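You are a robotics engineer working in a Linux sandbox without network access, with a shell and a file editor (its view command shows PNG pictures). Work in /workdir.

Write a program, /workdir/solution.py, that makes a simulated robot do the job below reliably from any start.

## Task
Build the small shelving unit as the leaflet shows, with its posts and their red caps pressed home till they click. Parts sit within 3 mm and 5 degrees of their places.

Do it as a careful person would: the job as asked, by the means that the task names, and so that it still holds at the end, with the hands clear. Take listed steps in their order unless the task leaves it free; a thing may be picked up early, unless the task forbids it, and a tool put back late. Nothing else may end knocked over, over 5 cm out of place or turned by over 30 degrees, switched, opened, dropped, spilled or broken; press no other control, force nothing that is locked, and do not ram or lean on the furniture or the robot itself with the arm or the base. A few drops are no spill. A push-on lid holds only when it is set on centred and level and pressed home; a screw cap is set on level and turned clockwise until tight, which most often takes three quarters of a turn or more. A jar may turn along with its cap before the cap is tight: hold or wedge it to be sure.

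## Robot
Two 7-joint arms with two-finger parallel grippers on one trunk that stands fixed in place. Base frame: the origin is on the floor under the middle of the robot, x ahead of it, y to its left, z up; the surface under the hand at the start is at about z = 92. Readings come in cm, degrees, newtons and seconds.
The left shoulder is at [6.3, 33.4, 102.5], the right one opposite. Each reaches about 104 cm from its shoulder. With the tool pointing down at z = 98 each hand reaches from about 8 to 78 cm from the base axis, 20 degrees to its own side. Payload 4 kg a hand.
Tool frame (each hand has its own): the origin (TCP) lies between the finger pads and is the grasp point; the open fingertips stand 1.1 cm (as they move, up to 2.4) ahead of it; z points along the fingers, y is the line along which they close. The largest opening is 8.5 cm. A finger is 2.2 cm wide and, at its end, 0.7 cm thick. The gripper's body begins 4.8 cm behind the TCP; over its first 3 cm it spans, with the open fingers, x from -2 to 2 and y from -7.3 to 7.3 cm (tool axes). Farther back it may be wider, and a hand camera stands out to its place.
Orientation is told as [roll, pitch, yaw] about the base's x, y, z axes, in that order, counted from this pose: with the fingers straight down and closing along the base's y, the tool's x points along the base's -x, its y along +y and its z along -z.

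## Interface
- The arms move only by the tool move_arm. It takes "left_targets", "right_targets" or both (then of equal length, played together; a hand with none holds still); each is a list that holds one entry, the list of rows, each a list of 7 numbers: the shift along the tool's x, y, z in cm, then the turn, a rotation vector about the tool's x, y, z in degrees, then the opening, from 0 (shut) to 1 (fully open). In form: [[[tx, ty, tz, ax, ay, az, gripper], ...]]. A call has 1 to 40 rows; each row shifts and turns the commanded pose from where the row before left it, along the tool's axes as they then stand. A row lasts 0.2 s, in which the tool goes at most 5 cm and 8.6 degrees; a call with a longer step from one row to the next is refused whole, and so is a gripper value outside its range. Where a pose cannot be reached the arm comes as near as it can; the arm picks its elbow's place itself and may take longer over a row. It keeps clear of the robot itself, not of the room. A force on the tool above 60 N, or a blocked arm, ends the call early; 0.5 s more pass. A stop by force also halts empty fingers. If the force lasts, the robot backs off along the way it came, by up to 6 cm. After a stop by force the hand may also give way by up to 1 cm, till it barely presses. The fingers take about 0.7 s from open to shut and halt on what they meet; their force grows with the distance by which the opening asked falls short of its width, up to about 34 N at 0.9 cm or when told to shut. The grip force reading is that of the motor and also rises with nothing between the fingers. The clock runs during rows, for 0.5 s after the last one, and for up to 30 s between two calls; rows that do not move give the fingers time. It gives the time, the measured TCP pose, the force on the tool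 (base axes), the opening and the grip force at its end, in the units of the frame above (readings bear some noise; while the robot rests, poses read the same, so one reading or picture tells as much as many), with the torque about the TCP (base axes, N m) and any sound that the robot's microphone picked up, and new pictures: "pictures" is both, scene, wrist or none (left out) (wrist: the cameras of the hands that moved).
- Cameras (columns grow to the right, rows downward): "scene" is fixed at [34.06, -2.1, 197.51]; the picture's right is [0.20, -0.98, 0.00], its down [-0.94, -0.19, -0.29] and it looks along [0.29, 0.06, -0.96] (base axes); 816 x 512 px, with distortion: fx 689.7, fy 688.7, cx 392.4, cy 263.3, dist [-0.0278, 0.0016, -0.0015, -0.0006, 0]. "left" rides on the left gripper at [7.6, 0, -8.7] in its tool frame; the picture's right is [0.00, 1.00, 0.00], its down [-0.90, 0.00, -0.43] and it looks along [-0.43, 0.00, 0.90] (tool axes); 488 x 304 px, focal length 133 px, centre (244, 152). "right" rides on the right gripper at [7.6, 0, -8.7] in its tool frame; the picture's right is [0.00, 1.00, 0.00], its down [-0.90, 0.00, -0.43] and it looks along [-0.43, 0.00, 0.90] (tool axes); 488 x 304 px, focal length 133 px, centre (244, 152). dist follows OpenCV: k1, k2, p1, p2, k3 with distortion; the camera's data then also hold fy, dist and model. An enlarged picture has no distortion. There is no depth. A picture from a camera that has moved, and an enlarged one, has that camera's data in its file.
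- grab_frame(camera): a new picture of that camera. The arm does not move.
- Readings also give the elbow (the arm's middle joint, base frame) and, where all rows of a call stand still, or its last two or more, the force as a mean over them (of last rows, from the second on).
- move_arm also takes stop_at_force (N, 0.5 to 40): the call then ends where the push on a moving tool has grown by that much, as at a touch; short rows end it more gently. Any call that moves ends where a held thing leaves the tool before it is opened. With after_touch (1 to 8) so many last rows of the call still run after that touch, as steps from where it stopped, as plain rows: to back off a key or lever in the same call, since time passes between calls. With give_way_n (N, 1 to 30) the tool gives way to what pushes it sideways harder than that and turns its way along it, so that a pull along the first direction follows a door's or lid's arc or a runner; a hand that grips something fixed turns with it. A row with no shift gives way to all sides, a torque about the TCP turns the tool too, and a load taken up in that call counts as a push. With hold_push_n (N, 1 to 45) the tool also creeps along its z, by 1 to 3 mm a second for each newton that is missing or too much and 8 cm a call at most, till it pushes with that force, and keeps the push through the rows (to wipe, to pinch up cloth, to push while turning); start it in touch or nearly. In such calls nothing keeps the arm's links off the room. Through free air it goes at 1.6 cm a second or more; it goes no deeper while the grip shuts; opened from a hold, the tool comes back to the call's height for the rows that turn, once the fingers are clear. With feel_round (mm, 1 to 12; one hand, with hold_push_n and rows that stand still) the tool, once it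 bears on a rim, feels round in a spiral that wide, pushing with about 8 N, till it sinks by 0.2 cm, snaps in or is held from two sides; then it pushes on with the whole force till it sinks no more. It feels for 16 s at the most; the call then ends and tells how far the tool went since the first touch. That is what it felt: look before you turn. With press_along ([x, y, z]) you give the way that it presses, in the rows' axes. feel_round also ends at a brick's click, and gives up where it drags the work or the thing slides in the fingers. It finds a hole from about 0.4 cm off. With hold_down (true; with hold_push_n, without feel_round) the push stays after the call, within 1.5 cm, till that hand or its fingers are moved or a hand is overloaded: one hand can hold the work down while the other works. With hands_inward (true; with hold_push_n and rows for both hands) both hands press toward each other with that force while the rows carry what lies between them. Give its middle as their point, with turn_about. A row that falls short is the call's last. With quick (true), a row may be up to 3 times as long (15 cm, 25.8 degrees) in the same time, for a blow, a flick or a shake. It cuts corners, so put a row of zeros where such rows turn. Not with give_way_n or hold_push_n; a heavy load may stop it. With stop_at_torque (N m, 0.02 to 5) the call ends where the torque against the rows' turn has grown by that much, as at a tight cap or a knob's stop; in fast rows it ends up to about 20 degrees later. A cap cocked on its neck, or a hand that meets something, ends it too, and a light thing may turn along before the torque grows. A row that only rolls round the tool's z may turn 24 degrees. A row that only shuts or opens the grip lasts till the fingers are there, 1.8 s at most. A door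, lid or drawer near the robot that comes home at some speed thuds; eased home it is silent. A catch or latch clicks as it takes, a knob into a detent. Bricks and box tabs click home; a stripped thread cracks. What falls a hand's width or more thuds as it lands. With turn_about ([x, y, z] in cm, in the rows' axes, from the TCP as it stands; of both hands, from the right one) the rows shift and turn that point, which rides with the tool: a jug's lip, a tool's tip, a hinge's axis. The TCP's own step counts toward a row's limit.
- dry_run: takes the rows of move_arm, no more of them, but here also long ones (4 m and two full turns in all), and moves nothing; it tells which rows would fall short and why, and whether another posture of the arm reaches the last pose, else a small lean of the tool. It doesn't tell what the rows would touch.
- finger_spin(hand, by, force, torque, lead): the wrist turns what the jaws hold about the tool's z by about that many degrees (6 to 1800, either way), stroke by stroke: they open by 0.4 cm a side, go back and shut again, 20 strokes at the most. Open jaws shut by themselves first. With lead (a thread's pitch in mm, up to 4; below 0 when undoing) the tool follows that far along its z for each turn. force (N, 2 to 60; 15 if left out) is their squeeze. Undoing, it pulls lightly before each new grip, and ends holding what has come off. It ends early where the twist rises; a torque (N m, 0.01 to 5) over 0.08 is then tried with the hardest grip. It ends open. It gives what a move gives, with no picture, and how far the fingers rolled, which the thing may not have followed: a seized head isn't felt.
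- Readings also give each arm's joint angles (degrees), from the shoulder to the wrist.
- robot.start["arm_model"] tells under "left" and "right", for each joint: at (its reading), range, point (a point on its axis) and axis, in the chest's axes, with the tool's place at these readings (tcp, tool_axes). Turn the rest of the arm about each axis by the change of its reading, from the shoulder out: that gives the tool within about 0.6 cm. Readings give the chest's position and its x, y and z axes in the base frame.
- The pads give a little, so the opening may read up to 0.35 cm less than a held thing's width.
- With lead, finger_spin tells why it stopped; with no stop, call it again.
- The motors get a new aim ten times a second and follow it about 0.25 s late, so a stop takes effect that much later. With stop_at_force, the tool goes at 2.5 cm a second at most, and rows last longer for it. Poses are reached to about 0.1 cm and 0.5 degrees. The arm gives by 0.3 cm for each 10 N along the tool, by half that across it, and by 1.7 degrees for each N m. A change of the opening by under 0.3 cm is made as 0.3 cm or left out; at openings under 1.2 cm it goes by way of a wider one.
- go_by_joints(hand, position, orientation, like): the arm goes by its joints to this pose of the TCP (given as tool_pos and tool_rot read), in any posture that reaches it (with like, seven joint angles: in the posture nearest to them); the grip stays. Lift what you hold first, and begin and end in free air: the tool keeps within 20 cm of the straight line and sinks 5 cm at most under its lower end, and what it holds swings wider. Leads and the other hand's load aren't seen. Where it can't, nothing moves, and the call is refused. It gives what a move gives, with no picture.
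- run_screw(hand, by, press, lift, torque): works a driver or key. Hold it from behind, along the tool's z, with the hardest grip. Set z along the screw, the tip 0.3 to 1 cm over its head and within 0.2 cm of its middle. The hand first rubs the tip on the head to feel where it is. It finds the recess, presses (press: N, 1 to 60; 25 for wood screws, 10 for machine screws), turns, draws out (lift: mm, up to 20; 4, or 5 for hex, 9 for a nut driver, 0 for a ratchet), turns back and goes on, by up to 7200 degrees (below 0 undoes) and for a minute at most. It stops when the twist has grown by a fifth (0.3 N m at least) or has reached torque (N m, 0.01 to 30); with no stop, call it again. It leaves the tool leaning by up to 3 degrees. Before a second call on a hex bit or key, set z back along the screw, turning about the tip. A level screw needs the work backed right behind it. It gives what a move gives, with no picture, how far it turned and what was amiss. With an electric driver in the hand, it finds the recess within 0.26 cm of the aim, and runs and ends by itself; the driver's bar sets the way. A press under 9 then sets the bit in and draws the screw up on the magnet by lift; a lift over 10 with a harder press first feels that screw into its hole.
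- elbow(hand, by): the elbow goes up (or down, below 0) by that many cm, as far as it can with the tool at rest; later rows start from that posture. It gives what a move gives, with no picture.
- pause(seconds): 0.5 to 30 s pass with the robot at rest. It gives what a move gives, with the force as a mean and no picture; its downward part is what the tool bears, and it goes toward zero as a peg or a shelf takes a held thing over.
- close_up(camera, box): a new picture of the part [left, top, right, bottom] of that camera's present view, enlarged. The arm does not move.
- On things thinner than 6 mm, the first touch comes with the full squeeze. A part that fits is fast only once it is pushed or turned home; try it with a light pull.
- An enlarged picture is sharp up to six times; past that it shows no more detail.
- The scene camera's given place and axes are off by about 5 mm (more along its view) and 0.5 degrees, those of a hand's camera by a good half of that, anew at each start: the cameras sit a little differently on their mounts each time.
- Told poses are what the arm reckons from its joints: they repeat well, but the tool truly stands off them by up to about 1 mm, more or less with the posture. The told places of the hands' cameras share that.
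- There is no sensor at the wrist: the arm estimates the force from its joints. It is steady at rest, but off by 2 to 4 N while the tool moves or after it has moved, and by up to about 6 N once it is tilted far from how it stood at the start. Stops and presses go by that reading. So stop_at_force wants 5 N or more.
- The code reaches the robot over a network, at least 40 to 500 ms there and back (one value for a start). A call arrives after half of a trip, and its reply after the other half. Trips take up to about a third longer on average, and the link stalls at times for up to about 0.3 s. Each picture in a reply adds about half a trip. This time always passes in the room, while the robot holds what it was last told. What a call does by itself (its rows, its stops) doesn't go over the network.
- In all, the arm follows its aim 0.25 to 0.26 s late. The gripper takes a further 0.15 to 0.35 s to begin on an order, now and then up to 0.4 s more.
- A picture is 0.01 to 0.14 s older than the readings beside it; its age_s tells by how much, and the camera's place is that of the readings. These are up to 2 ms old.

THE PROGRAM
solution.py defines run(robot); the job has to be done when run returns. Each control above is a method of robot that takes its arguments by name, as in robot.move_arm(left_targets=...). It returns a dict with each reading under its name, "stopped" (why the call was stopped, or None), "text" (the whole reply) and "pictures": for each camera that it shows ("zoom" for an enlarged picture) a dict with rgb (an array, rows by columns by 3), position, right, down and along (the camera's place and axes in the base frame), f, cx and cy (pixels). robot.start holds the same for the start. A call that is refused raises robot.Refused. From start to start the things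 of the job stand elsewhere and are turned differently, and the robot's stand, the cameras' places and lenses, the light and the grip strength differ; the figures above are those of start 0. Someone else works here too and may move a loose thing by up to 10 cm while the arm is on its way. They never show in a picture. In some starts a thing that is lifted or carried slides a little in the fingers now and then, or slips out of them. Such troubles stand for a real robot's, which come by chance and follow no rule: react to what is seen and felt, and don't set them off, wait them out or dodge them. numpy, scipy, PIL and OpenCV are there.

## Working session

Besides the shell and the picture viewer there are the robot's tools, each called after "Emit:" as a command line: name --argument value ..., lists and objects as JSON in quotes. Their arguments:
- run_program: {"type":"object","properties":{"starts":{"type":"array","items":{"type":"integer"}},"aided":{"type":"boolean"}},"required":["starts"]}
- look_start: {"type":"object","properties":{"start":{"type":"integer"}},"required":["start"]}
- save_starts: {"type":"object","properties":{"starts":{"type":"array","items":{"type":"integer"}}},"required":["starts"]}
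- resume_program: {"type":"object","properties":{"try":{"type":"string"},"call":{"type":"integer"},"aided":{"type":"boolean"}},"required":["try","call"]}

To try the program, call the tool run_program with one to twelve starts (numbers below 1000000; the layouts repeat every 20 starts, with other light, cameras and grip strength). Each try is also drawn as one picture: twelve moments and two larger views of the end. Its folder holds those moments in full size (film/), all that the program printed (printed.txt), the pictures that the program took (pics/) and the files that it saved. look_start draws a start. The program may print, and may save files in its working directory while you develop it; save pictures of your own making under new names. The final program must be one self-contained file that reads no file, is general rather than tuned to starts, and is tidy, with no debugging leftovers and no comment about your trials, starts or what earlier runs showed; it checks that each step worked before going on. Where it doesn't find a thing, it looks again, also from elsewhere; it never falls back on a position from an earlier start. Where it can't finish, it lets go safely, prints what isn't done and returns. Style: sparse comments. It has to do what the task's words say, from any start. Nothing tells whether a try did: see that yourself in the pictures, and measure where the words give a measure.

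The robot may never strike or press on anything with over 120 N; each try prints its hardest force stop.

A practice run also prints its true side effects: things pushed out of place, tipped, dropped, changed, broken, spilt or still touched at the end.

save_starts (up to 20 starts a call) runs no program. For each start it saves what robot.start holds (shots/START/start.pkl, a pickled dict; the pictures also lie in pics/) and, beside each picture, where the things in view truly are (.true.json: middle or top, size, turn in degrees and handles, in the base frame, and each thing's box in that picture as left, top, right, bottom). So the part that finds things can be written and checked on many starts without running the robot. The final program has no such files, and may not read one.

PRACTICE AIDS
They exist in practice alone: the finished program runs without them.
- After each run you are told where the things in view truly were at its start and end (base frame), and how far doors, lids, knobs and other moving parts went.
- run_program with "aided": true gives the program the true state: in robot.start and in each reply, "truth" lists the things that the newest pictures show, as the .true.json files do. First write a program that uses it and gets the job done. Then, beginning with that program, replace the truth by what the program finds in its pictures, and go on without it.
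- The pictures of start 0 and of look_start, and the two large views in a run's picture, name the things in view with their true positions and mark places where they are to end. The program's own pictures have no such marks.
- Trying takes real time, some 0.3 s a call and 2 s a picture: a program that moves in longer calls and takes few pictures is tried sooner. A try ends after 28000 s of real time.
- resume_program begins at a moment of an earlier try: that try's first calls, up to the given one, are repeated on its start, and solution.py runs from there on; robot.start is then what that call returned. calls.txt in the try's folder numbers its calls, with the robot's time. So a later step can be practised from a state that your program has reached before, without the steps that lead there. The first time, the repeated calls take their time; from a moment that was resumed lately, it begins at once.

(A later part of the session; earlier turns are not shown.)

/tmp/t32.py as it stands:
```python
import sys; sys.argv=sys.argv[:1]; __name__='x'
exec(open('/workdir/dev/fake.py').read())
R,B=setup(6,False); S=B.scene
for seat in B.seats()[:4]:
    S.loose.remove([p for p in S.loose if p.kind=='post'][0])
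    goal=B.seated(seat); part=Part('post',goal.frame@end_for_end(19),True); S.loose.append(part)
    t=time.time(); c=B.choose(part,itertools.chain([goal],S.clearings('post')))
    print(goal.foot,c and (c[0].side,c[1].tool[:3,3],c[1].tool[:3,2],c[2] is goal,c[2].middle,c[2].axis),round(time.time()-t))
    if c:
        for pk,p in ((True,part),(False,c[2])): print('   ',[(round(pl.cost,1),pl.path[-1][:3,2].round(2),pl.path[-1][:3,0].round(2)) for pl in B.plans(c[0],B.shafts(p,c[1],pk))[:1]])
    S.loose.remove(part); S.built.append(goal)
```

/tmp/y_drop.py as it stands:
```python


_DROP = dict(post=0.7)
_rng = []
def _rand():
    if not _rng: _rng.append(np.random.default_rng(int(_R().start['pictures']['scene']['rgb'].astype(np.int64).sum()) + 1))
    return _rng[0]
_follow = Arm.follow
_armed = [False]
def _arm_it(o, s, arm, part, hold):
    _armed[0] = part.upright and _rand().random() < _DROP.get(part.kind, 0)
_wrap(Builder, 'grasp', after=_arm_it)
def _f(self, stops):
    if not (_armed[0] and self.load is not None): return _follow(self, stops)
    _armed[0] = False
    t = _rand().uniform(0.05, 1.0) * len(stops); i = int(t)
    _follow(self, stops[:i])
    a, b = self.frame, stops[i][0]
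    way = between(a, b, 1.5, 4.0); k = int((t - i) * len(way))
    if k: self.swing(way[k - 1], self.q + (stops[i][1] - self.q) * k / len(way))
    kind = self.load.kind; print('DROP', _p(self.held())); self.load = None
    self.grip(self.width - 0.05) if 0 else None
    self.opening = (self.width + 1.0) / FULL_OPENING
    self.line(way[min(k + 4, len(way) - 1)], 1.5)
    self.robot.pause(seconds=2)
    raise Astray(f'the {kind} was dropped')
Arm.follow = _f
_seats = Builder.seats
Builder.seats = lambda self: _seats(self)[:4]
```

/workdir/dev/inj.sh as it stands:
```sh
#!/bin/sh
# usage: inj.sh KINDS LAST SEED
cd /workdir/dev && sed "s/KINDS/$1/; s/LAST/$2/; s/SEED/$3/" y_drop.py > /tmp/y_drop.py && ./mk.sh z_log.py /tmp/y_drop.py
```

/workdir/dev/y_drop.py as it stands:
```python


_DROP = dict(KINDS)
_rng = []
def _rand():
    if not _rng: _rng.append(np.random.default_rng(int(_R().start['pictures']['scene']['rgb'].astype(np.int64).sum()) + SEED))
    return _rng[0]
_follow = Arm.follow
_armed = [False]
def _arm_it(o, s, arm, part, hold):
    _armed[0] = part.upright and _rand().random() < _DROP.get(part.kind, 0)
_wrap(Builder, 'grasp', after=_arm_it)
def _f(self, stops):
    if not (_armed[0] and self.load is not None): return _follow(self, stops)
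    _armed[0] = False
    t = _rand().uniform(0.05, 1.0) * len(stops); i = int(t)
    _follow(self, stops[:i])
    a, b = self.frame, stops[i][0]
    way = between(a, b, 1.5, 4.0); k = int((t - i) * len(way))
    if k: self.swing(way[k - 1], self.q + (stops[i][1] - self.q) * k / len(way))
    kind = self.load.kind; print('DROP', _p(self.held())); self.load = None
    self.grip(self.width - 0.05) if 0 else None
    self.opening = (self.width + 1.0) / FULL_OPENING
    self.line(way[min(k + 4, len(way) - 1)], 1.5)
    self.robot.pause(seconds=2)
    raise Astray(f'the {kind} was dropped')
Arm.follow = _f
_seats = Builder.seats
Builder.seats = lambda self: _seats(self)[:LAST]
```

```bash
cd /tmp; export OMP_NUM_THREADS=1 OPENBLAS_NUM_THREADS=1; (timeout 300 python /workdir/dev/fake.py 6 2>&1 | cut -c1-220 | tail -26) ; timeout 200 python /tmp/t32.py 2>&1 | cut -c1-250; cd /workdir/dev; ./inj.sh 'shelf=1.0' 18 0; ls /workdir/runs
```

```text
prepare 30 1
post    r legs 3 lifts 0 cost 0.0 at [ 73.  -10.8 103. ] head -20 tops [15.0, 10.5];    r legs 1 lifts 0 cost 0.0 at [ 66.5  16.9 103.8] head 10 tops [6.0, 15.0]; 4.0s
post    r legs 1 lifts 0 cost 0.1 at [ 73. -17. 103.] head -20 tops [15.0, 10.5];    r legs 1 lifts 0 cost 0.0 at [ 66.5  -0.9 103.8] head -10 tops [6.0, 15.0]; 3.1s
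post    r legs 1 lifts 0 cost 0.1 at [ 73.  -23.1 103. ] head -30 tops [15.0, 6.0];    r legs 4 lifts 0 cost 0.0 at [ 56.5  16.9 103.8] head 10 tops [6.0, 15.0]; 3.6s
post    r legs 1 lifts 0 cost 0.1 at [ 73.1 -29.3 103. ] head -40 tops [13.5, 6.0];    r legs 5 lifts 0 cost 0.0 at [ 56.5  -0.9 103.8] head -10 tops [6.0, 15.0]; 4.2s
short    l legs 3 lifts 0 cost 0.6 at [ 59.  -10.9  96.8] head -10 tops [18.0, 6.0];    l legs 6 lifts 0 cost 0.0 at [66.8 17.5 99.8] head -70 tops [21.0, 21.0]; 3.2s
short    r legs 3 lifts 0 cost 0.7 at [ 59.  -17.1  96.8] head -10 tops [7.5, 6.0];    r legs 3 lifts 0 cost 3.0 at [66.7 -1.5 99.8] head 60 tops [21.0, 21.0]; 2.2s
short    r legs 3 lifts 0 cost 1.0 at [ 59.  -23.3  96.8] head -10 tops [7.5, 6.0];    r legs 5 lifts 0 cost 0.1 at [56.5 16.8 99.8] head 20 tops [21.0, 21.0]; 3.2s
short    r legs 4 lifts 0 cost 2.8 at [ 59.2 -29.2  96.8] head -60 tops [7.5, 6.0];    r legs 1 lifts 0 cost 0.0 at [56.5 -0.8 99.8] head -20 tops [21.0, 21.0]; 3.6s
shelf    l legs 1 lifts 0 cost 3.7 at [64.3 23.1 96.2] head 0 tops [21.0, 15.0];    l legs 4 lifts 1 cost 10.7 at [ 57.    6.7 103.8] head -90 tops [16.5, 6.0]; 3.4s
long     r legs 3 lifts 0 cost 1.2 at [ 66.  -10.9  98.5] head -10 tops [15.0, 6.0];    r legs 5 lifts 0 cost 0.0 at [ 66.8  16.5 108.2] head 70 tops [13.5, 12.0]; 3.7s
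long     r legs 5 lifts 0 cost 0.0 at [ 66.1 -17.   98.5] head -30 tops [7.5, 6.0];    r legs 4 lifts 0 cost 0.0 at [ 66.8  -1.5 108.2] head 70 tops [13.5, 12.0]; 4.4s
long     r legs 3 lifts 0 cost 0.1 at [ 66.1 -23.1  98.5] head -40 tops [6.0, 6.0];    r legs 5 lifts 0 cost 0.1 at [ 56.5  16.9 108.2] head 10 tops [13.5, 12.0]; 4.0s
long     r legs 4 lifts 0 cost 0.0 at [ 66.2 -29.2  98.5] head -50 tops [6.0, 6.0];    r legs 1 lifts 0 cost 0.0 at [ 56.5  -0.9 108.2] head -10 tops [13.5, 12.0]; 4.2s
shelf    l legs 1 lifts 0 cost 0.0 at [64.3 38.1 96.2] head 0 tops [4.5, 3.0];    l legs 5 lifts 0 cost 5.9 at [ 57.    6.7 112.5] head -90 tops [7.5, 4.5]; 1.8s
cap    l legs 4 lifts 0 cost 0.8 at [ 52.3 -11.1  96. ] head 10 tops [6.0, 3.0];    l legs 5 lifts 0 cost 0.1 at [ 66.4  16.6 114.6] head 30 tops [4.5, 6.0]; 5.6s
cap    r legs 1 lifts 0 cost 0.6 at [ 53.  -17.9  96. ] head 90 tops [4.5, 3.0];    r legs 4 lifts 0 cost 0.0 at [ 66.6  -1.6 114.6] head 60 tops [4.5, 6.0]; 4.1s
cap    r legs 1 lifts 0 cost 0.6 at [ 53.  -24.1  96. ] head 90 tops [4.5, 3.0];    r legs 5 lifts 0 cost 0.1 at [ 56.9  16.3 114.6] head 80 tops [4.5, 6.0]; 3.7s
cap    r legs 4 lifts 0 cost 0.6 at [ 53.1 -30.3  96. ] head 100 tops [6.0, 3.0];    r legs 1 lifts 0 cost 0.0 at [ 57.   -1.7 114.6] head 90 tops [4.5, 6.0]; 3.8s
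376
[67. 17. 94.] ('left', array([-1.9,  0. ,  7.6]), array([ 1. ,  0. , -0.1]), True, array([ 67. ,  17. , 103.5]), array([0., 0., 1.])) 2
    [(np.float64(4.1), array([0.9, 0.3, 0.1]), array([ 0.1,  0. , -1. ]))]
    [(np.float64(0.8), array([ 0.8,  0.6, -0.1]), array([0.1, 0. , 1. ]))]
[67. -1. 94.] ('left', array([-1.9,  0. ,  7.6]), array([ 1. ,  0. , -0.1]), True, array([ 67. ,  -1. , 103.5]), array([0., 0., 1.])) 2
    [(np.float64(4.5), array([ 0.6, -0.8,  0.1]), array([ 0. , -0.1, -1. ]))]
    [(np.float64(1.0), array([ 0.6, -0.8, -0.1]), array([ 0. , -0.1,  1. ]))]
[57. 17. 94.] ('left', array([-1.9,  0. ,  7.6]), array([ 1. ,  0. , -0.1]), True, array([ 57. ,  17. , 103.5]), array([0., 0., 1.])) 3
    [(np.float64(1.0), array([0.9, 0.3, 0.1]), array([ 0.1,  0. , -1. ]))]
    [(np.float64(0.5), array([ 0.6,  0.8, -0.1]), array([0. , 0.1, 1. ]))]
[57. -1. 94.] ('left', array([-1.9,  0. ,  9.6]), array([ 1. ,  0. , -0.1]), True, array([ 57. ,  -1. , 103.5]), array([0., 0., 1.])) 1
    [(np.float64(5.2), array([1. , 0. , 0.1]), array([ 0.1, -0. , -1. ]))]
    [(np.float64(0.2), array([ 0.9,  0.3, -0.1]), array([0.1, 0. , 1. ]))]
002_start6
003_start6
004_start6
005_start8
006_start6
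007_start6
008_start6
009_start6
010_start1
010_start12
010_start7
011_start0
011_start10
011_start11
011_start2
011_start3
011_start4
011_start5
011_start9
012_start13
012_start17
012_start2
012_start3
012_start5
012_start9
013_start22
013_start27
014_start30
014_start31
014_start32
014_start33
014_start34
014_start35
014_start36
014_start37
014_start38
014_start39
015_start40
015_start41
016_start42
016_start43
016_start44
016_start45
017_start42
017_start44
017_start46
017_start47
```

```bash
cd /workdir/dev; ./inj.sh '{"shelf":0.5,"cap":0.25,"long spacer":0.15,"short spacer":0.15}' 18 0; tail -32 ../solution.py | head -5
```

```text
    finally:
        print('cpu', round(_time.process_time() - t), 'pictures', len(r.log), 'calls', r.n)
        _pickle.dump(dict(start=robot.start, log=r.log, events=r.events, mounts={a.side: a.mount for a in _B[0].arms}, base=_B[0].scene.base.frame), open('log.pkl', 'wb'))
```

Emit:
run_program --starts '[48,49,50,51]' --aided true

```text
start 48: the program ran to its end; ended at 1697 s after 687 calls; force stops 0; side effects: raisin box tipped; rice cake box tipped; rice cake box on the floor; raisin box was pushed out of place; soup can was pushed out of place; vegetable can was pushed out of place; picture: runs/018_start48/film.png
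truly, at the start (base frame, cm): short spacer middle [59.5, -11.0, 95.4], turned -90.0 degrees; short spacer middle [59.5, -17.2, 95.4], turned -90.0 degrees; short spacer middle [59.5, -23.4, 95.4], turned -90.0 degrees; short spacer middle [59.5, -29.6, 95.4], turned -90.0 degrees; basket shelf middle [63.0, 28.1, 94.3], turned 0.0 degrees; long spacer middle [66.5, -11.0, 96.4], turned -90.0 degrees; long spacer middle [66.5, -17.2, 96.4], turned -90.0 degrees; long spacer middle [66.5, -23.4, 96.4], turned -90.0 degrees; long spacer middle [66.5, -29.6, 96.4], turned -90.0 degrees; basket shelf middle [63.0, 43.1, 94.3], turned 0.0 degrees; steel post middle [73.5, -11.0, 102.7], turned -90.0 degrees; steel post middle [73.5, -17.2, 102.7], turned -90.0 degrees; steel post middle [73.5, -23.4, 102.7], turned -90.0 degrees; steel post middle [73.5, -29.6, 102.7], turned -90.0 degrees; post cap middle [53.0, -11.0, 94.1], turned -90.0 degrees; post cap middle [53.0, -17.2, 94.1], turned -90.0 degrees
truly, at the end (base frame, cm): short spacer middle [66.9, -1.1, 98.4], turned -19.0 degrees; short spacer middle [56.9, 16.9, 98.4], turned -59.0 degrees; short spacer middle [57.0, -1.0, 98.4], turned -51.0 degrees; basket shelf middle [62.0, 8.0, 101.8], turned -90.0 degrees; long spacer middle [66.9, -1.0, 106.1], turned 10.0 degrees; long spacer middle [57.0, 17.0, 106.1], turned -34.0 degrees; long spacer middle [57.0, -1.1, 106.1], turned -48.0 degrees; basket shelf middle [61.9, 7.9, 110.5], turned -90.0 degrees; steel post middle [67.0, 17.0, 103.5], turned -60.0 degrees; steel post middle [66.9, -1.0, 103.5], turned -79.0 degrees; post cap middle [56.9, -1.0, 112.7], turned -109.0 degrees; post cap middle [67.0, 17.0, 112.7], turned 4.0 degrees; post cap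 middle [66.9, -1.0, 112.7], turned -120.0 degrees; post cap middle [57.0, 17.0, 112.7], turned -100.0 degrees; mug middle [33.6, 54.3, 95.8], turned 168.0 degrees; raisin box middle [29.0, -51.0, 93.8], turned -14.0 degrees
Looking round again: the cap is not where it was.
TRUTH []
FOUND [] missing 1 cpu 138
Looking round again: the cap slipped from the fingers.
TRUTH [([28.9, -1.2, 92.9], 90, 117.0)]
FOUND [([28.9, -1.3, 92.9], 90)] missing 1 cpu 162
grasp left cap [28.86 -1.29 92.88] ax [0.9  0.45 0.  ] hold [-1.69  0.    1.86] [ 0.98  0.   -0.21] ERR [-0.04 -0.09 -0.02] tilt 90/90
Looking round again: no cap is in reach.
TRUTH []
FOUND [] missing 0 cpu 195
The shelving unit is built.
cpu 203 pictures 193 calls 687

start 49: the program ran to its end; ended at 1078 s after 539 calls; force stops 0; side effects: none; picture: runs/018_start49/film.png
truly, at the start (base frame, cm): short spacer middle [59.5, -11.0, 95.4], turned -90.0 degrees; short spacer middle [59.5, -17.2, 95.4], turned -90.0 degrees; short spacer middle [59.5, -23.4, 95.4], turned -90.0 degrees; short spacer middle [59.5, -29.6, 95.4], turned -90.0 degrees; basket shelf middle [63.0, 28.1, 94.3], turned 0.0 degrees; long spacer middle [66.5, -11.0, 96.4], turned -90.0 degrees; long spacer middle [66.5, -17.2, 96.4], turned -90.0 degrees; long spacer middle [66.5, -23.4, 96.4], turned -90.0 degrees; long spacer middle [66.5, -29.6, 96.4], turned -90.0 degrees; basket shelf middle [63.0, 43.1, 94.3], turned 0.0 degrees; steel post middle [73.5, -11.0, 102.7], turned -90.0 degrees; steel post middle [73.5, -17.2, 102.7], turned -90.0 degrees; steel post middle [73.5, -23.4, 102.7], turned -90.0 degrees; steel post middle [73.5, -29.6, 102.7], turned -90.0 degrees; post cap middle [53.0, -11.0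, 94.1], turned -90.0 degrees; post cap middle [53.0, -17.2, 94.1], turned -90.0 degrees
truly, at the end (base frame, cm): short spacer middle [67.0, -1.0, 98.4], turned -19.0 degrees; short spacer middle [56.9, 17.0, 98.4], turned -58.0 degrees; short spacer middle [57.0, -1.0, 98.4], turned -51.0 degrees; basket shelf middle [62.0, 7.9, 101.8], turned -90.0 degrees; long spacer middle [67.0, -1.0, 106.1], turned 9.0 degrees; long spacer middle [57.0, 17.0, 106.1], turned -39.0 degrees; long spacer middle [57.0, -1.0, 106.1], turned -49.0 degrees; basket shelf middle [61.9, 8.0, 110.5], turned -90.0 degrees; steel post middle [67.0, -1.0, 103.5], turned -71.0 degrees; post cap middle [67.0, 17.0, 112.7], turned -141.0 degrees; post cap middle [67.0, -1.0, 112.7], turned -30.0 degrees; post cap middle [57.0, 17.0, 112.7], turned -10.0 degrees; post cap middle [57.0, -1.0, 112.7], turned -19.0 degrees; raisin box middle [29.7, -53.8, 98.7], turned 0.0 degrees; can of soup middle [42.8, -54.0, 97.5], turned -70.0 degrees; mug middle [33.6, 54.3, 95.8], turned 168.0 degrees
DROP shelf [ 60.48  10.13 119.43] ax [ 0.01 -0.01  1.  ]
Looking round again: the shelf was dropped.
TRUTH [([62.0, 7.9, 101.8], 0, -90.0), ([61.9, 8.0, 110.5], 0, -90.0)]
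FOUND [([61.8, 8.0, 110.5], 1)] missing 0 cpu 114
The shelving unit is built.
cpu 150 pictures 137 calls 539

start 50: the program ran to its end; ended at 4093 s after 1325 calls; force stops 0; side effects: none; picture: runs/018_start50/film.png
truly, at the start (base frame, cm): short spacer middle [59.5, -11.0, 95.4], turned -90.0 degrees; short spacer middle [59.5, -17.2, 95.4], turned -90.0 degrees; short spacer middle [59.5, -23.4, 95.4], turned -90.0 degrees; short spacer middle [59.5, -29.6, 95.4], turned -90.0 degrees; basket shelf middle [63.0, 28.1, 94.3], turned 0.0 degrees; long spacer middle [66.5, -11.0, 96.4], turned -90.0 degrees; long spacer middle [66.5, -17.2, 96.4], turned -90.0 degrees; long spacer middle [66.5, -23.4, 96.4], turned -90.0 degrees; long spacer middle [66.5, -29.6, 96.4], turned -90.0 degrees; basket shelf middle [63.0, 43.1, 94.3], turned 0.0 degrees; steel post middle [73.5, -11.0, 102.7], turned -90.0 degrees; steel post middle [73.5, -17.2, 102.7], turned -90.0 degrees; steel post middle [73.5, -23.4, 102.7], turned -90.0 degrees; steel post middle [73.5, -29.6, 102.7], turned -90.0 degrees; post cap middle [53.0, -11.0, 94.1], turned -90.0 degrees; post cap middle [53.0, -17.2, 94.1], turned -90.0 degrees
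truly, at the end (base frame, cm): short spacer middle [66.9, 17.0, 98.4], turned -150.0 degrees; short spacer middle [67.0, -1.0, 98.4], turned -18.0 degrees; short spacer middle [56.9, 17.0, 98.4], turned -60.0 degrees; short spacer middle [57.0, -1.1, 98.4], turned -60.0 degrees; basket shelf middle [63.8, 10.7, 99.6], turned -76.0 degrees; long spacer middle [66.5, -11.0, 96.4], turned -90.0 degrees; long spacer middle [66.5, -17.2, 96.4], turned -90.0 degrees; long spacer middle [66.5, -23.4, 96.4], turned -90.0 degrees; long spacer middle [66.5, -29.6, 96.4], turned -90.0 degrees; basket shelf middle [47.1, -6.1, 94.1], turned 77.0 degrees; steel post middle [67.0, 17.0, 103.5], turned -59.0 degrees; steel post middle [67.0, -1.0, 103.5], turned -70.0 degrees; steel post middle [57.0, 17.0, 103.5], turned -50.0 degrees; steel post middle [57.0, -1.0, 103.5], turned -70.0 degrees; post cap middle [53.0, -11.0, 94.1], turned -90.0 degrees; post cap middle [53.0, -17.2, 94.1], turned -90.0 degrees
DROP shelf [ 61.2   10.87 118.96] ax [ 0.01 -0.03  1.  ]
Looking round again: the shelf was dropped.
TRUTH [([63.9, 10.7, 99.6], 125, -76.0), ([63.0, 43.1, 94.3], 0, 0.0)]
FOUND [([63.1, 43.1, 94.2], 0)] missing 1 cpu 225
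Looking round again: the shelf slipped from the fingers.
TRUTH [([63.9, 10.7, 99.6], 125, -76.0), ([58.8, 34.5, 94.3], 0, -17.0)]
FOUND [([58.8, 34.4, 94.2], 0)] missing 1 cpu 413
lower shelf False [0.09 0.03 3.  ]
lower shelf False [0.1  0.03 3.06]
lower shelf False [0.14 0.   2.98]
put_down shelf [58.78 34.5  94.24] ax [0. 0. 1.]
Looking round again: the shelf won't go into its place.
TRUTH [([63.8, 10.7, 99.6], 126, -76.0), ([58.8, 34.5, 94.3], 0, -17.0)]
FOUND [([58.8, 34.5, 94.2], 0)] missing 1 cpu 662
Looking round again: the shelf is not where it was.
TRUTH [([63.8, 10.7, 99.6], 126, -76.0), ([67.7, 38.2, 94.3], 0, -17.0)]
FOUND [([67.7, 38.2, 94.2], 0)] missing 1 cpu 868
DROP shelf [ 57.31  16.1  123.46] ax [ 0.01 -0.02  1.  ]
Looking round again: the shelf was dropped.
TRUTH [([63.8, 10.7, 99.6], 126, -76.0), ([47.1, -6.1, 94.1], 7, 77.0)]
FOUND [] missing 2 cpu 1146
Looking round again: no shelf is in reach.
TRUTH [([63.8, 10.7, 99.6], 126, -76.0), ([47.1, -6.1, 94.1], 7, 77.0)]
FOUND [] missing 2 cpu 1365
Looking round again: no shelf is in reach.
TRUTH [([63.8, 10.7, 99.6], 126, -76.0), ([47.1, -6.1, 94.1], 7, 77.0)]
FOUND [] missing 2 cpu 1645
Looking round again: no shelf is in reach.
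TRUTH [([63.8, 10.7, 99.6], 126, -76.0), ([47.1, -6.1, 94.1], 7, 77.0)]
FOUND [] missing 2 cpu 2006
Looking round again: no shelf is in reach.
TRUTH [([63.8, 10.7, 99.6], 126, -76.0), ([47.1, -6.1, 94.1], 7, 77.0)]
FOUND [] missing 2 cpu 2322
Looking round again: no shelf is in reach.
TRUTH [([63.8, 10.7, 99.6], 126, -76.0), ([47.1, -6.1, 94.1], 7, 77.0)]
FOUND [] missing 2 cpu 2639
Traceback (most recent call last):
  File "solution.py", line 1642, in g
    try: return f(self)
                ~^^^^^^
  File "solution.py", line 1537, in build
    self.fill(seat)
    ~~~~~~~~~^^^^^^
  File "solution.py", line 1605, in g
    out = f(self, *a, **k)
  File "solution.py", line 1532, in fill
    raise Trouble(f"no {seat.kind} could be brought to its place")
<run_path>.Trouble: no shelf could be brought to its place

Stopped: no shelf could be brought to its place.
Not done, still to be fitted: 2 x shelf, 4 x long spacer, 4 x cap
cpu 2639 pictures 455 calls 1325

start 51: the program ran to its end; ended at 1810 s after 809 calls; force stops 0; side effects: none; picture: runs/018_start51/film.png
truly, at the start (base frame, cm): short spacer middle [59.5, -11.0, 95.4], turned -90.0 degrees; short spacer middle [59.5, -17.2, 95.4], turned -90.0 degrees; short spacer middle [59.5, -23.4, 95.4], turned -90.0 degrees; short spacer middle [59.5, -29.6, 95.4], turned -90.0 degrees; basket shelf middle [63.0, 28.1, 94.3], turned 0.0 degrees; long spacer middle [66.5, -11.0, 96.4], turned -90.0 degrees; long spacer middle [66.5, -17.2, 96.4], turned -90.0 degrees; long spacer middle [66.5, -23.4, 96.4], turned -90.0 degrees; long spacer middle [66.5, -29.6, 96.4], turned -90.0 degrees; basket shelf middle [63.0, 43.1, 94.3], turned 0.0 degrees; steel post middle [73.5, -11.0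, 102.7], turned -90.0 degrees; steel post middle [73.5, -17.2, 102.7], turned -90.0 degrees; steel post middle [73.5, -23.4, 102.7], turned -90.0 degrees; steel post middle [73.5, -29.6, 102.7], turned -90.0 degrees; post cap middle [53.0, -11.0, 94.1], turned -90.0 degrees; post cap middle [53.0, -17.2, 94.1], turned -90.0 degrees
truly, at the end (base frame, cm): short spacer middle [67.0, -1.0, 98.4], turned -19.0 degrees; short spacer middle [56.9, 16.9, 98.4], turned -57.0 degrees; short spacer middle [57.0, -1.0, 98.4], turned -51.0 degrees; basket shelf middle [62.0, 7.9, 101.8], turned -90.0 degrees; long spacer middle [67.0, -1.0, 106.1], turned 8.0 degrees; long spacer middle [57.0, 17.0, 106.1], turned -40.0 degrees; long spacer middle [57.0, -1.0, 106.1], turned -49.0 degrees; basket shelf middle [62.0, 8.0, 110.5], turned -90.0 degrees; steel post middle [67.0, -1.0, 103.5], turned -80.0 degrees; steel post middle [57.0, -1.0, 103.5], turned -60.0 degrees; post cap middle [67.0, 17.0, 112.7], turned -135.0 degrees; post cap middle [65.7, -7.2, 94.1], turned -23.0 degrees; post cap middle [67.0, -1.0, 112.7], turned -110.0 degrees; post cap middle [57.0, 17.0, 112.7], turned -109.0 degrees; raisin box middle [29.7, -53.8, 98.7], turned 0.0 degrees; can of soup middle [42.8, -54.0, 97.5], turned -70.0 degrees
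Looking round again: the cap is not where it was.
TRUTH []
FOUND [] missing 0 cpu 129
DROP cap [ 64.92  -2.45 116.33] ax [0.   0.02 1.  ]
Looking round again: the cap was dropped.
TRUTH [([65.7, -7.2, 94.1], 88, -23.0)]
FOUND [([65.6, -7.2, 94.2], 62)] missing 0 cpu 157
Looking round again: no cap is in reach.
TRUTH [([65.7, -7.2, 94.1], 88, -23.0)]
FOUND [([65.6, -7.2, 94.2], 62)] missing 0 cpu 179
Looking round again: no cap is in reach.
TRUTH [([65.7, -7.2, 94.1], 88, -23.0)]
FOUND [([65.6, -7.2, 94.2], 62)] missing 0 cpu 185
Looking round again: no cap is in reach.
TRUTH [([65.7, -7.2, 94.1], 88, -23.0)]
FOUND [([65.6, -7.2, 94.2], 62)] missing 0 cpu 190
Looking round again: no cap is in reach.
TRUTH [([65.7, -7.2, 94.1], 88, -23.0)]
FOUND [([65.6, -7.2, 94.2], 62)] missing 0 cpu 198
Looking round again: no cap is in reach.
TRUTH [([65.7, -7.2, 94.1], 88, -23.0)]
FOUND [([65.6, -7.2, 94.2], 62)] missing 0 cpu 206
Looking round again: no cap is in reach.
TRUTH [([65.7, -7.2, 94.1], 88, -23.0)]
FOUND [([65.6, -7.2, 94.2], 62)] missing 0 cpu 213
Looking round again: no cap is in reach.
TRUTH [([65.7, -7.2, 94.1], 88, -23.0)]
FOUND [([65.6, -7.2, 94.2], 62)] missing 0 cpu 220
Looking round again: no cap is in reach.
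TRUTH [([65.7, -7.2, 94.1], 88, -23.0)]
FOUND [([65.6, -7.2, 94.2], 62)] missing 0 cpu 228
Looking round again: no cap is in reach.
TRUTH [([65.7, -7.2, 94.1], 88, -23.0)]
FOUND [([65.6, -7.2, 94.2], 62)] missing 0 cpu 236
Looking round again: no cap is in reach.
TRUTH [([65.7, -7.2, 94.1], 88, -23.0)]
FOUND [([65.6, -7.2, 94.2], 62)] missing 0 cpu 245
Traceback (most recent call last):
  File "solution.py", line 1642, in g
    try: return f(self)
                ~^^^^^^
  File "solution.py", line 1537, in build
    self.fill(seat)
    ~~~~~~~~~^^^^^^
  File "solution.py", line 1605, in g
    out = f(self, *a, **k)
  File "solution.py", line 1532, in fill
    raise Trouble(f"no {seat.kind} could be brought to its place")
<run_path>.Trouble: no cap could be brought to its place

Stopped: no cap could be brought to its place.
Not done, still to be fitted: 1 x cap
cpu 244 pictures 264 calls 809
```

View /workdir/runs/018_start48/film.png

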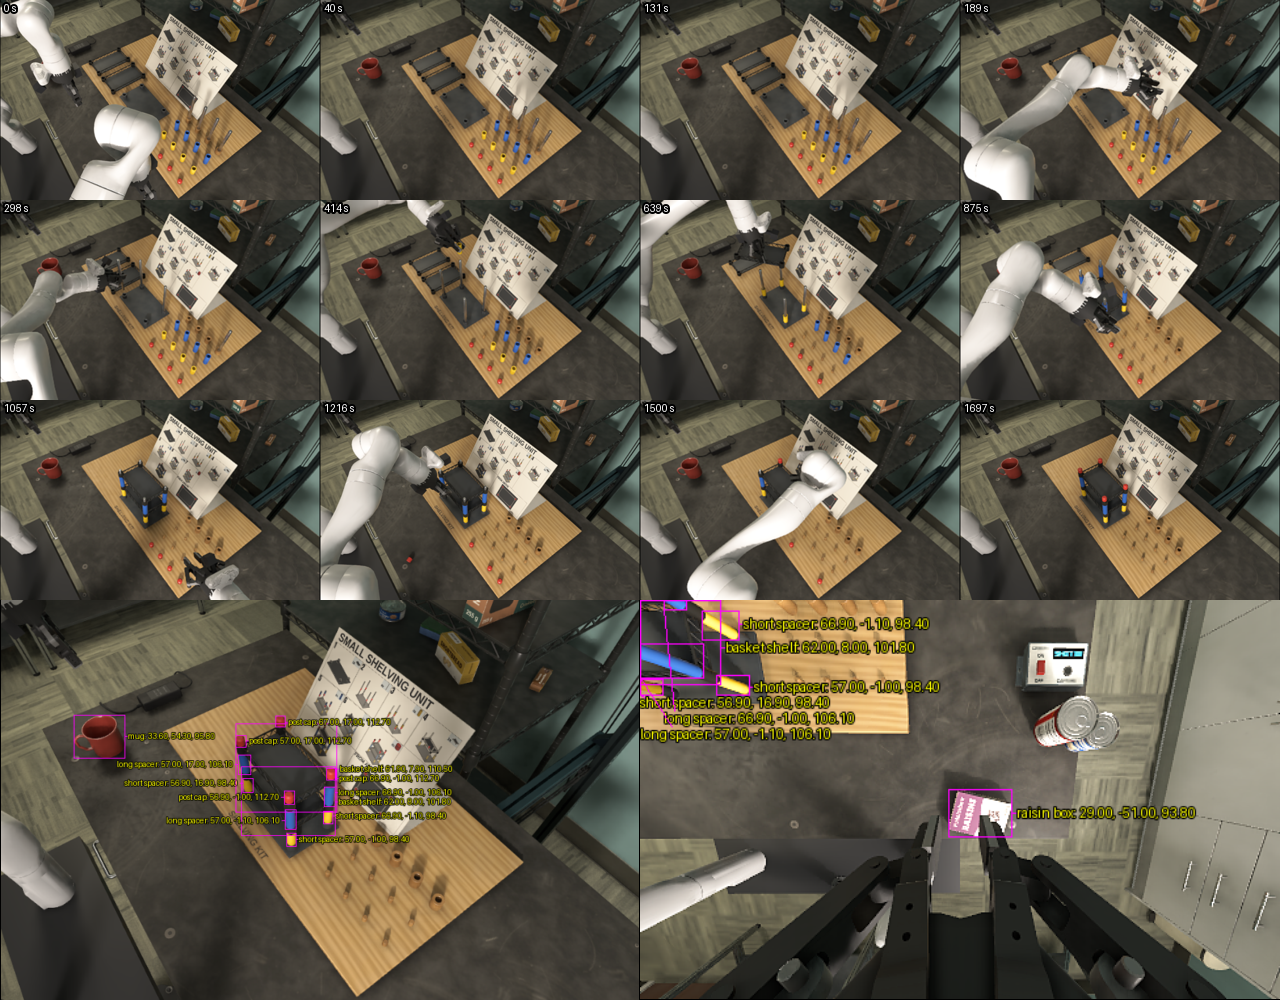

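```bash
cd /workdir/runs/018_start48; grep -n "FILL cap" moves.txt | head; awk '/FILL cap/{c++} c>=1' moves.txt | grep -v "^refine\|^rate\|^sight" | cut -c1-170 | sed -n 1,140p
```

```text
435:=== FILL cap [ 9.  -5.  18.6]
595:=== FILL cap [-9.  -5.  18.6]
625:=== FILL cap [ 9.   5.  18.6]
655:=== FILL cap [-9.   5.  18.6]
=== FILL cap [ 9.  -5.  18.6]
grasp left cap [ 52.99 -11.    94.03] ax [0. 0. 1.] hold [-0.71  0.    2.76] [ 0.64  0.   -0.77] ERR [-0.01 -0.   -0.07] tilt 0/0
  #403 923s mo l [56.84, 6.52, 116.82] [-0.8, 14.9, 89.7] F [1.3, -0.5, -0.3] w 3.89 0.0   
  #404 927s go l [48.28, 2.97, 116.91] [-3.0, 7.4, 113.9] F [1.0, 2.2, -2.1] w 3.89 0.1 dq 2  
  #405 930s go l [45.26, -0.43, 114.72] [-10.6, 7.7, 134.6] F [1.4, 1.9, 0.3] w 3.89 0.1 dq 2  
  #406 932s go l [44.34, -4.06, 111.71] [-16.0, 17.0, 151.4] F [0.0, 1.3, 0.4] w 3.89 0.1 dq 1  
  #407 935s go l [45.5, -7.51, 107.9] [-13.7, 29.6, 164.6] F [1.2, 3.1, -0.6] w 3.89 0.1 dq 2  
  #408 937s go l [52.34, -10.98, 101.82] [-0.3, 40.1, 179.9] F [2.1, 1.6, 1.2] w 3.89 0.0 dq 2  
identify cap [ 52.92 -11.09  94.03] ax [0. 0. 1.] score 0.63 1 views ERR [-0.08 -0.09 -0.07] tilt 0/0
  #410 940s mo l [52.17, -11.16, 102.01] [0.3, 39.8, -179.8] F [1.8, 3.6, 0.8] w 3.89 0.0   
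  #411 944s mo l [52.11, -11.2, 95.96] [0.2, 39.8, -179.9] F [0.3, 2.3, -0.2] w 3.89 0.1  {'stop_at_force': 10} 
identify cap [ 52.94 -10.97  92.39] ax [-0.6   0.77  0.24] score 0.57 1 views ERR [-0.06  0.03 -1.71] tilt 0/76
Looking round again: the cap is not where it was.
  #413 947s mo l [52.13, -11.19, 96.01] [0.3, 39.8, -179.8] F [0.3, 2.3, -0.2] w 3.89 0.1   
  #414 951s mo l [52.1, -11.21, 118.44] [0.3, 39.7, -179.8] F [2.6, 2.1, -1.5] w 3.89 0.1   
TRUTH []
  #416 954s go l [46.04, 4.58, 119.67] [-12.0, 36.3, 175.7] F [2.7, 2.2, -0.1] w 3.89 0.0 dq 0  
  #417 956s go l [40.04, 20.33, 120.79] [-11.5, 26.5, 178.5] F [0.5, 0.8, -0.6] w 3.89 0.0 dq 8  
  #418 958s go l [33.97, 36.0, 122.03] [0.0, 15.1, -180.0] F [0.7, 0.4, -1.1] w 3.89 0.0 dq 0  
  #420 961s go l [50.02, 31.98, 121.96] [-0.2, 24.8, 179.9] F [-0.8, 1.8, -0.1] w 3.89 0.1 dq 3  
  #422 966s go l [63.97, 29.99, 122.0] [0.1, 25.1, 110.2] F [-0.7, 2.3, 0.5] w 3.89 0.0 dq 3  
  #424 973s go l [50.02, 7.97, 121.99] [0.2, 24.8, -179.9] F [2.2, 3.6, -1.9] w 3.89 0.1 dq 3  
  #426 976s go l [33.98, 12.05, 122.04] [0.0, 15.3, 180.0] F [0.9, 0.4, 0.3] w 3.89 0.1 dq 0  
  #428 981s go l [35.95, 45.99, 126.01] [-0.1, 14.9, 179.9] F [1.2, 1.9, -1.2] w 3.89 0.0 dq 2  
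  #429 983s go r [33.97, -35.98, 121.98] [0.2, 15.0, 179.9] F [-2.7, -0.4, 0.8] w 3.0 0.0 dq 0  
  #431 987s go r [50.0, -32.08, 122.03] [-0.1, 24.9, -179.9] F [-3.5, -0.6, -0.2] w 3.0 0.0 dq 5  
  #433 992s go r [63.98, -30.03, 121.99] [0.0, 24.8, -110.0] F [-1.3, 0.9, -0.1] w 3.0 0.0 dq 2  
  #435 1000s go r [49.97, -7.98, 122.01] [0.2, 24.8, -179.8] F [-1.4, 1.8, 0.6] w 3.0 0.1 dq 4  
  #437 1002s go r [33.95, -11.96, 122.02] [0.1, 15.3, -179.9] F [-0.7, 0.8, -0.6] w 3.0 0.0 dq 7  
examine cap [ 39.83 -54.03  92.76] ax [0.22 0.94 0.27] ERR [-13.17 -30.63  -1.34] tilt 0/74
  #439 1016s go r [35.18, -30.14, 116.06] [-2.3, -1.1, -152.4] F [-1.8, 1.2, 1.4] w 3.0 0.0 dq 3  
  #440 1020s go r [36.35, -48.39, 110.01] [-18.1, 10.6, -127.2] F [-2.0, 0.7, 1.6] w 3.0 0.1 dq 3  
  #441 1024s go r [37.65, -66.56, 103.99] [-0.2, 40.0, -100.2] F [-2.6, 2.0, -0.9] w 3.0 0.0 dq 1  
  #443 1028s go r [33.12, -55.21, 108.35] [-0.1, 15.0, -170.1] F [-2.5, 0.8, 0.8] w 3.0 0.1 dq 1  
  #445 1039s go r [35.45, -42.11, 104.01] [0.1, 40.1, 110.1] F [-2.3, 2.2, 1.4] w 3.0 0.0 dq 6  
identify cap [ 40.23 -53.33  92.23] ax [-0.97 -0.22 -0.  ] score 0.25 3 views ERR [-12.77 -29.93  -1.87] tilt 0/90
  #447 1050s go r [55.96, -44.0, 123.96] [-0.1, 9.9, 169.7] F [-2.9, 0.5, 0.4] w 3.0 0.0 dq 2  
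  #449 1057s go r [55.98, -30.02, 112.07] [-0.3, 60.0, -100.4] F [-3.7, 0.0, -0.5] w 3.0 0.1 dq 3  
  #451 1064s go r [51.33, -23.3, 110.72] [-17.5, -9.4, -143.8] F [-2.4, 1.1, 0.5] w 3.0 0.1 dq 1  
  #452 1069s go r [46.6, -16.61, 109.36] [33.9, 12.9, -166.7] F [-0.5, 2.7, 1.9] w 3.0 0.0 dq 3  
  #453 1074s go r [42.0, -10.02, 108.01] [-0.1, 64.9, -170.0] F [-1.6, 0.7, -1.0] w 3.0 0.1 dq 5  
  #455 1078s go r [40.0, -21.99, 114.0] [33.9, 50.1, 178.8] F [-2.4, 1.5, 3.1] w 3.0 0.1 dq 4  
  #456 1082s go r [38.0, -34.08, 119.99] [24.2, 17.7, 161.8] F [-2.5, 0.6, 1.8] w 3.0 0.2 dq 2  
  #457 1087s go r [35.99, -46.02, 125.97] [0.1, 14.9, 179.9] F [-2.0, 0.5, -0.4] w 3.0 0.1 dq 1  
  #458 1089s go l [55.97, 44.0, 123.99] [-0.1, 10.0, -169.9] F [-0.7, 2.9, -1.5] w 3.89 0.0 dq 2  
  #460 1097s go l [56.01, 29.98, 111.98] [0.5, 60.0, 100.5] F [2.2, 3.7, -0.4] w 3.89 0.0 dq 2  
  #462 1103s go l [49.97, 25.0, 113.48] [28.4, 4.0, 136.9] F [1.4, 0.2, -2.8] w 3.89 0.0 dq 1  
  #463 1106s go l [45.99, 19.96, 112.95] [-14.8, -12.4, 162.2] F [-1.2, 1.0, 0.2] w 3.89 0.0 dq 0  
  #464 1110s go l [42.96, 14.99, 111.57] [-36.1, 29.1, 163.6] F [0.1, 2.2, -0.6] w 3.89 0.1 dq 4  
  #465 1115s go l [42.04, 10.01, 108.02] [-0.1, 65.2, 169.9] F [1.5, 3.0, -0.1] w 3.89 0.0 dq 6  
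examine cap [ 43.47 -54.22  92.26] ax [-0.21  0.08  0.97] ERR [ -9.53 -30.82  -1.84] tilt 0/13
  #467 1122s go l [40.01, 22.03, 113.97] [-34.1, 50.1, -178.8] F [1.5, 0.8, 0.9] w 3.89 0.0 dq 4  
  #468 1126s go l [37.99, 34.02, 119.94] [-24.2, 17.3, -161.8] F [0.6, 0.8, -0.5] w 3.89 0.0 dq 3  
  #469 1130s go l [36.02, 45.99, 126.02] [-0.2, 14.8, -179.9] F [0.3, 1.3, -1.3] w 3.89 0.1 dq 1  
  #470 1136s go r [41.27, -66.75, 103.52] [-0.1, 40.3, -100.2] F [-2.3, 1.7, 0.2] w 3.0 0.0 dq 0  
  #472 1141s go r [36.78, -55.38, 107.89] [-0.1, 14.9, -170.2] F [-0.8, -0.2, 0.8] w 3.0 0.0 dq 1  
  #474 1152s go r [39.14, -42.23, 103.51] [0.1, 39.9, 110.0] F [-1.7, 0.3, 2.3] w 3.0 0.0 dq 9  
identify cap [ 42.32 -54.56  92.88] ax [ 0.05 -1.    0.  ] score 0.18 3 views ERR [-10.68 -31.16  -1.22] tilt 0/90
examine cap [ 45.66 -53.27  93.1 ] ax [0.96 0.18 0.21] ERR [ -7.34 -29.87  -1.  ] tilt 0/78
  #476 1168s go r [43.45, -65.83, 104.48] [-0.1, 39.9, -100.0] F [-4.3, -0.7, 1.1] w 2.97 0.1 dq 0  
  #478 1174s go r [38.95, -54.48, 108.71] [0.0, 14.9, -170.1] F [-1.5, -0.6, 1.6] w 3.0 0.0 dq 0  
  #480 1184s go r [41.31, -41.36, 104.39] [0.1, 39.8, 110.4] F [-0.5, -0.1, 2.8] w 3.0 0.0 dq 3  
identify cap [ 45.76 -53.68  92.83] ax [-0. -0. -1.] score 0.01 3 views ERR [ -7.24 -30.28  -1.27] tilt 0/180
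FOUND [] missing 1 cpu 138
grasp right cap [ 53.01 -17.18  94.03] ax [0. 0. 1.] hold [-0.71  0.    2.76] [ 0.64  0.   -0.77] ERR [ 0.01  0.02 -0.07] tilt 0/0
  #482 1190s mo r [41.32, -41.36, 104.38] [0.1, 39.8, 109.9] F [-0.3, 0.1, 2.5] w 3.89 0.2   
  #483 1193s go r [52.45, -16.63, 100.37] [0.1, 40.1, 139.9] F [-1.5, -0.4, 1.7] w 3.89 0.0 dq 1  
identify cap [ 52.97 -17.37  94.03] ax [0. 0. 1.] score 0.56 1 views ERR [-0.03 -0.17 -0.07] tilt 0/0
  #485 1196s mo r [52.39, -16.94, 100.38] [0.0, 40.0, 139.9] F [0.2, 0.2, 2.5] w 3.89 0.0   
  #486 1199s mo r [52.41, -16.97, 95.93] [0.0, 40.0, 140.3] F [-1.5, 1.0, 3.4] w 3.89 0.0  {'stop_at_force': 10} 
identify cap [ 52.97 -17.36  94.03] ax [0. 0. 1.] score 0.61 1 views ERR [-0.03 -0.16 -0.07] tilt 0/0
  #488 1202s mo r [52.37, -16.88, 95.95] [0.0, 40.0, 139.8] F [0.1, 0.6, 1.8] w 3.89 0.2   
  #489 1203s mo r [52.38, -16.87, 95.95] [-0.1, 40.0, 139.8] F [0.1, 0.6, 1.8] w 1.89 24.5   
  #490 1204s mo r [52.4, -16.88, 98.91] [-0.2, 40.0, 139.7] F [-1.9, 0.2, 0.3] w 1.89 23.7   
  #491 1208s go r [47.52, -10.16, 106.07] [3.2, 34.0, 154.6] F [-0.9, 0.2, 0.7] w 1.89 23.8 dq 1  
  #492 1210s go r [48.27, -3.48, 110.94] [2.3, 29.7, 168.8] F [-1.9, 0.6, 1.1] w 1.89 23.6 dq 1  
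  #493 1212s go r [50.79, 2.73, 114.7] [0.0, 28.6, -176.5] F [-1.3, 1.6, 1.3] w 0.0 19.3 dq 1  ['heard: thud', 'stopped (right held thing left the tool; the commanded pos
Looking round again: the cap slipped from the fingers.
  #494 1214s mo r [50.79, 2.73, 114.69] [0.0, 28.6, -176.5] F [-1.4, 1.7, 1.4] w 3.0 0.0   
  #495 1216s mo r [50.85, 2.79, 119.12] [0.0, 28.5, -176.5] F [-0.9, -0.3, -0.3] w 3.0 0.0   
TRUTH [([28.9, -1.2, 92.9], 90, 117.0)]
  #497 1220s go r [34.02, -36.01, 121.94] [0.1, 15.2, 180.0] F [-1.7, 1.1, 0.4] w 3.0 0.1 dq 2  
  #499 1222s go r [50.07, -32.0, 121.94] [0.1, 25.0, 179.8] F [-2.0, 0.1, -0.9] w 3.0 0.0 dq 3  
  #501 1227s go r [64.03, -30.04, 122.0] [-0.3, 24.9, -110.3] F [-2.8, 1.7, -0.5] w 3.0 0.0 dq 3  
  #503 1234s go r [50.03, -8.04, 122.03] [0.0, 25.0, -179.7] F [-0.6, 0.4, 0.7] w 3.0 0.0 dq 2  
  #505 1237s go r [33.95, -12.02, 122.02] [-0.3, 15.0, -180.0] F [-2.8, 0.3, 2.0] w 3.0 0.0 dq 1  
  #507 1243s go r [36.0, -46.01, 126.04] [0.0, 14.9, -180.0] F [-1.9, 0.2, 1.7] w 3.0 0.0 dq 3  
  #508 1244s go l [34.03, 35.98, 122.0] [-0.2, 15.1, 179.8] F [0.9, 2.1, -0.8] w 3.89 0.0 dq 1  
  #510 1247s go l [50.09, 31.95, 121.98] [0.0, 24.9, 180.0] F [-0.2, 2.6, -0.1] w 3.89 0.0 dq 1  
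  #512 1252s go l [63.99, 30.02, 121.94] [-0.2, 25.1, 110.2] F [1.9, 0.9, -2.0] w 3.89 0.0 dq 1  
  #514 1260s go l [49.99, 8.03, 122.06] [0.0, 24.9, -179.9] F [-0.2, 3.8, -0.7] w 3.89 0.0 dq 4  
  #516 1262s go l [33.99, 12.01, 122.02] [0.0, 15.2, -179.9] F [1.9, 0.2, -0.8] w 3.89 0.0 dq 7  
examine cap [28.86 -1.36 92.82] ax [ 0.93  0.36 -0.  ] ERR [-0.04 -0.16 -0.08] tilt 90/90
  #518 1278s go l [26.63, 11.17, 104.13] [0.1, 40.1, 100.1] F [3.8, 1.8, -0.7] w 3.89 0.1 dq 3  
  #520 1281s go l [34.68, 8.73, 105.15] [0.2, 35.0, 60.2] F [0.1, 0.8, -1.6] w 3.89 0.0 dq 1  
identify cap [28.86 -1.29 92.88] ax [0.9  0.45 0.  ] score 0.69 2 views ERR [-0.04 -0.09 -0.02] tilt 90/90
  #522 1290s go l [56.07, 44.04, 123.99] [-0.1, 10.0, -170.1] F [0.8, 0.8, -0.5] w 3.89 0.1 dq 1  
  #524 1297s go l [55.97, 30.01, 112.02] [0.5, 59.8, 100.7] F [2.7, 1.5, -0.9] w 3.89 0.1 dq 2  
  #526 1303s go l [49.96, 24.97, 113.55] [28.0, 4.1, 137.3] F [0.9, 1.9, -1.0] w 3.89 0.1 dq 1  
  #527 1307s go l [45.94, 20.0, 113.0] [-14.7, -12.4, 162.4] F [-0.2, 1.4, -2.0] w 3.89 0.1 dq 0  
  #528 1311s go l [42.99, 14.99, 111.51] [-35.7, 29.0, 163.8] F [-0.1, 3.8, 0.3] w 3.89 0.1 dq 4  
  #529 1316s go l [41.97, 9.97, 107.98] [0.2, 65.1, 170.5] F [3.0, 3.1, -1.6] w 3.89 0.1 dq 6  
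  #531 1320s go l [39.96, 22.0, 114.02] [-33.8, 49.6, -178.7] F [2.1, 0.4, -0.5] w 3.89 0.1 dq 4  
  #532 1324s go l [38.01, 34.01, 119.97] [-24.3, 17.0, -161.8] F [-1.3, 2.3, -0.5] w 3.89 0.1 dq 2  
  #533 1328s go l [36.01, 46.03, 126.0] [0.1, 14.7, 179.9] F [1.8, 2.2, -2.0] w 3.89 0.0 dq 6  
  #534 1331s go r [56.06, -43.99, 123.93] [-0.1, 9.8, 170.1] F [-1.4, 1.2, 1.1] w 3.0 0.0 dq 3  
  #536 1338s go r [55.94, -30.04, 112.03] [-0.1, 60.0, -100.3] F [-2.7, 1.5, -1.2] w 3.0 0.0 dq 3  
  #538 1345s go r [51.32, -23.35, 110.73] [-17.1, -9.5, -143.9] F [-3.3, 1.4, 0.8] w 3.0 0.0 dq 2  
  #539 1350s go r [46.59, -16.67, 109.38] [33.7, 13.2, -166.2] F [0.2, -1.0, 2.5] w 3.0 0.1 dq 3  
  #540 1355s go r [41.99, -9.99, 108.04] [0.6, 64.9, -169.7] F [-0.3, -1.2, 0.0] w 3.0 0.1 dq 4  
examine cap [28.78 66.   93.81] ax [ 0.99 -0.09 -0.1 ] ERR [-0.12 67.2   0.91] tilt 90/96
  #542 1361s go r [39.96, -21.98, 114.05] [34.0, 49.2, 178.7] F [-1.2, -1.1, 1.9] w 3.0 0.1 dq 4  
  #543 1364s go r [37.99, -33.99, 120.06] [24.2, 16.9, 161.9] F [-1.6, 0.6, 2.1] w 3.0 0.0 dq 2  
  #544 1369s go r [36.03, -45.98, 126.0] [-0.2, 14.9, 179.6] F [-1.6, 0.2, 1.4] w 3.0 0.1 dq 6  
  #545 1374s go l [22.07, 67.22, 109.37] [0.3, 15.0, 170.4] F [2.5, 3.2, 0.8] w 3.89 0.0 dq 5  
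  #547 1378s go l [14.53, 63.41, 102.66] [-0.1, 49.9, -170.0] F [2.2, 3.3, 1.3] w 3.89 0.1 dq 3  
  #549 1386s go l [24.43, 54.04, 105.11] [-0.2, 39.9, -110.0] F [0.7, 1.4, -1.4] w 3.89 0.0 dq 3  
identify cap [28.66 66.44 94.23] ax [ 0.08  0.   -1.  ] score 0.02 3 views ERR [-0.24 67.64  1.33] tilt 90/176
examine cap [28.17 67.55 93.35] ax [0.09 0.01 1.  ] ERR [-0.73 68.75  0.45] tilt 90/5
  #551 1395s go l [21.53, 68.7, 108.95] [0.0, 15.0, 170.0] F [2.6, 0.4, 1.0] w 3.89 0.0 dq 1  
  #553 1399s go l [13.93, 65.07, 102.23] [-0.3, 50.0, -170.1] F [1.6, 1.7, -1.9] w 3.89 0.1 dq 1  
  #555 1407s go l [23.79, 55.61, 104.63] [-0.2, 40.1, -110.2] F [0.1, 2.9, -0.3] w 3.89 0.1 dq 1  
identify cap [28.27 67.46 93.27] ax [ 0.04  0.02 -1.  ] score 0.01 3 views ERR [-0.63 68.66  0.37] tilt 90/177
FOUND [([28.9, -1.3, 92.9], 90)] missing 1 cpu 162
grasp left cap [28.86 -1.29 92.88] ax [0.9  0.45 0.  ] hold [-1.69  0.    1.86] [ 0.98  0.   -0.21] ERR [-0.04 -0.09 -0.02] tilt 90/90
  #557 1414s mo l [23.8, 55.61, 104.62] [-0.1, 40.1, -110.2] F [0.2, 2.8, -0.2] w 3.0 0.1   
  #558 1417s go l [25.79, 36.79, 102.77] [22.4, 20.5, -121.9] F [-1.1, 3.6, -2.4] w 3.0 0.0 dq 1  
  #559 1420s go l [27.73, 17.99, 100.94] [20.0, -2.9, -140.7] F [2.0, 2.4, -1.2] w 3.0 0.0 dq 0  
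  #560 1424s go l [29.74, -0.9, 99.1] [-0.1, -12.0, -153.5] F [1.5, 0.9, -1.4] w 3.0 0.1 dq 1  
  #562 1426s mo l [29.66, -0.81, 99.08] [0.0, -12.0, -152.2] F [1.0, 2.3, -0.9] w 3.0 0.0   
  #563 1428s mo l [29.72, -0.84, 94.55] [0.0, -12.0, -152.2] F [0.8, 1.9, 1.8] w 3.0 0.0  {'stop_at_force': 10} 
identify cap [28.59 -1.43 92.88] ax [0.88 0.47 0.  ] score 0.58 1 views ERR [-0.31 -0.23 -0.02] tilt 90/90
  #565 1431s mo l [29.69, -0.81, 94.54] [0.0, -12.0, -153.9] F [1.3, -0.1, -0.1] w 3.0 0.0   
  #566 1433s mo l [29.71, -0.84, 94.61] [0.0, -12.0, -154.0] F [1.2, 1.2, -1.3] w 1.89 24.5   
  #567 1434s mo l [29.75, -0.8, 99.12] [0.0, -12.0, -154.0] F [0.9, 0.7, -1.5] w 1.89 23.8   
  #568 1438s go l [37.2, 3.08, 109.05] [15.0, -20.3, -175.3] F [0.9, -0.5, -1.4] w 1.89 23.9 dq 2  
  #569 1441s go l [44.56, 7.0, 114.55] [36.9, -12.1, 163.6] F [0.5, -0.1, -1.5] w 1.89 24.3 dq 3  
  #570 1444s go l [51.9, 10.84, 118.25] [50.8, 12.8, 152.6] F [0.7, 0.7, -0.2] w 1.89 23.9 dq 0  
  #571 1446s go l [59.28, 14.7, 120.41] [52.1, 46.2, 147.6] F [3.9, -1.7, -0.3] w 1.89 24.0 dq 1  
  #572 1450s go l [66.63, 18.57, 118.1] [1.3, 78.1, 101.5] F [3.0, 1.2, -1.4] w 1.89 23.8 dq 3  
```

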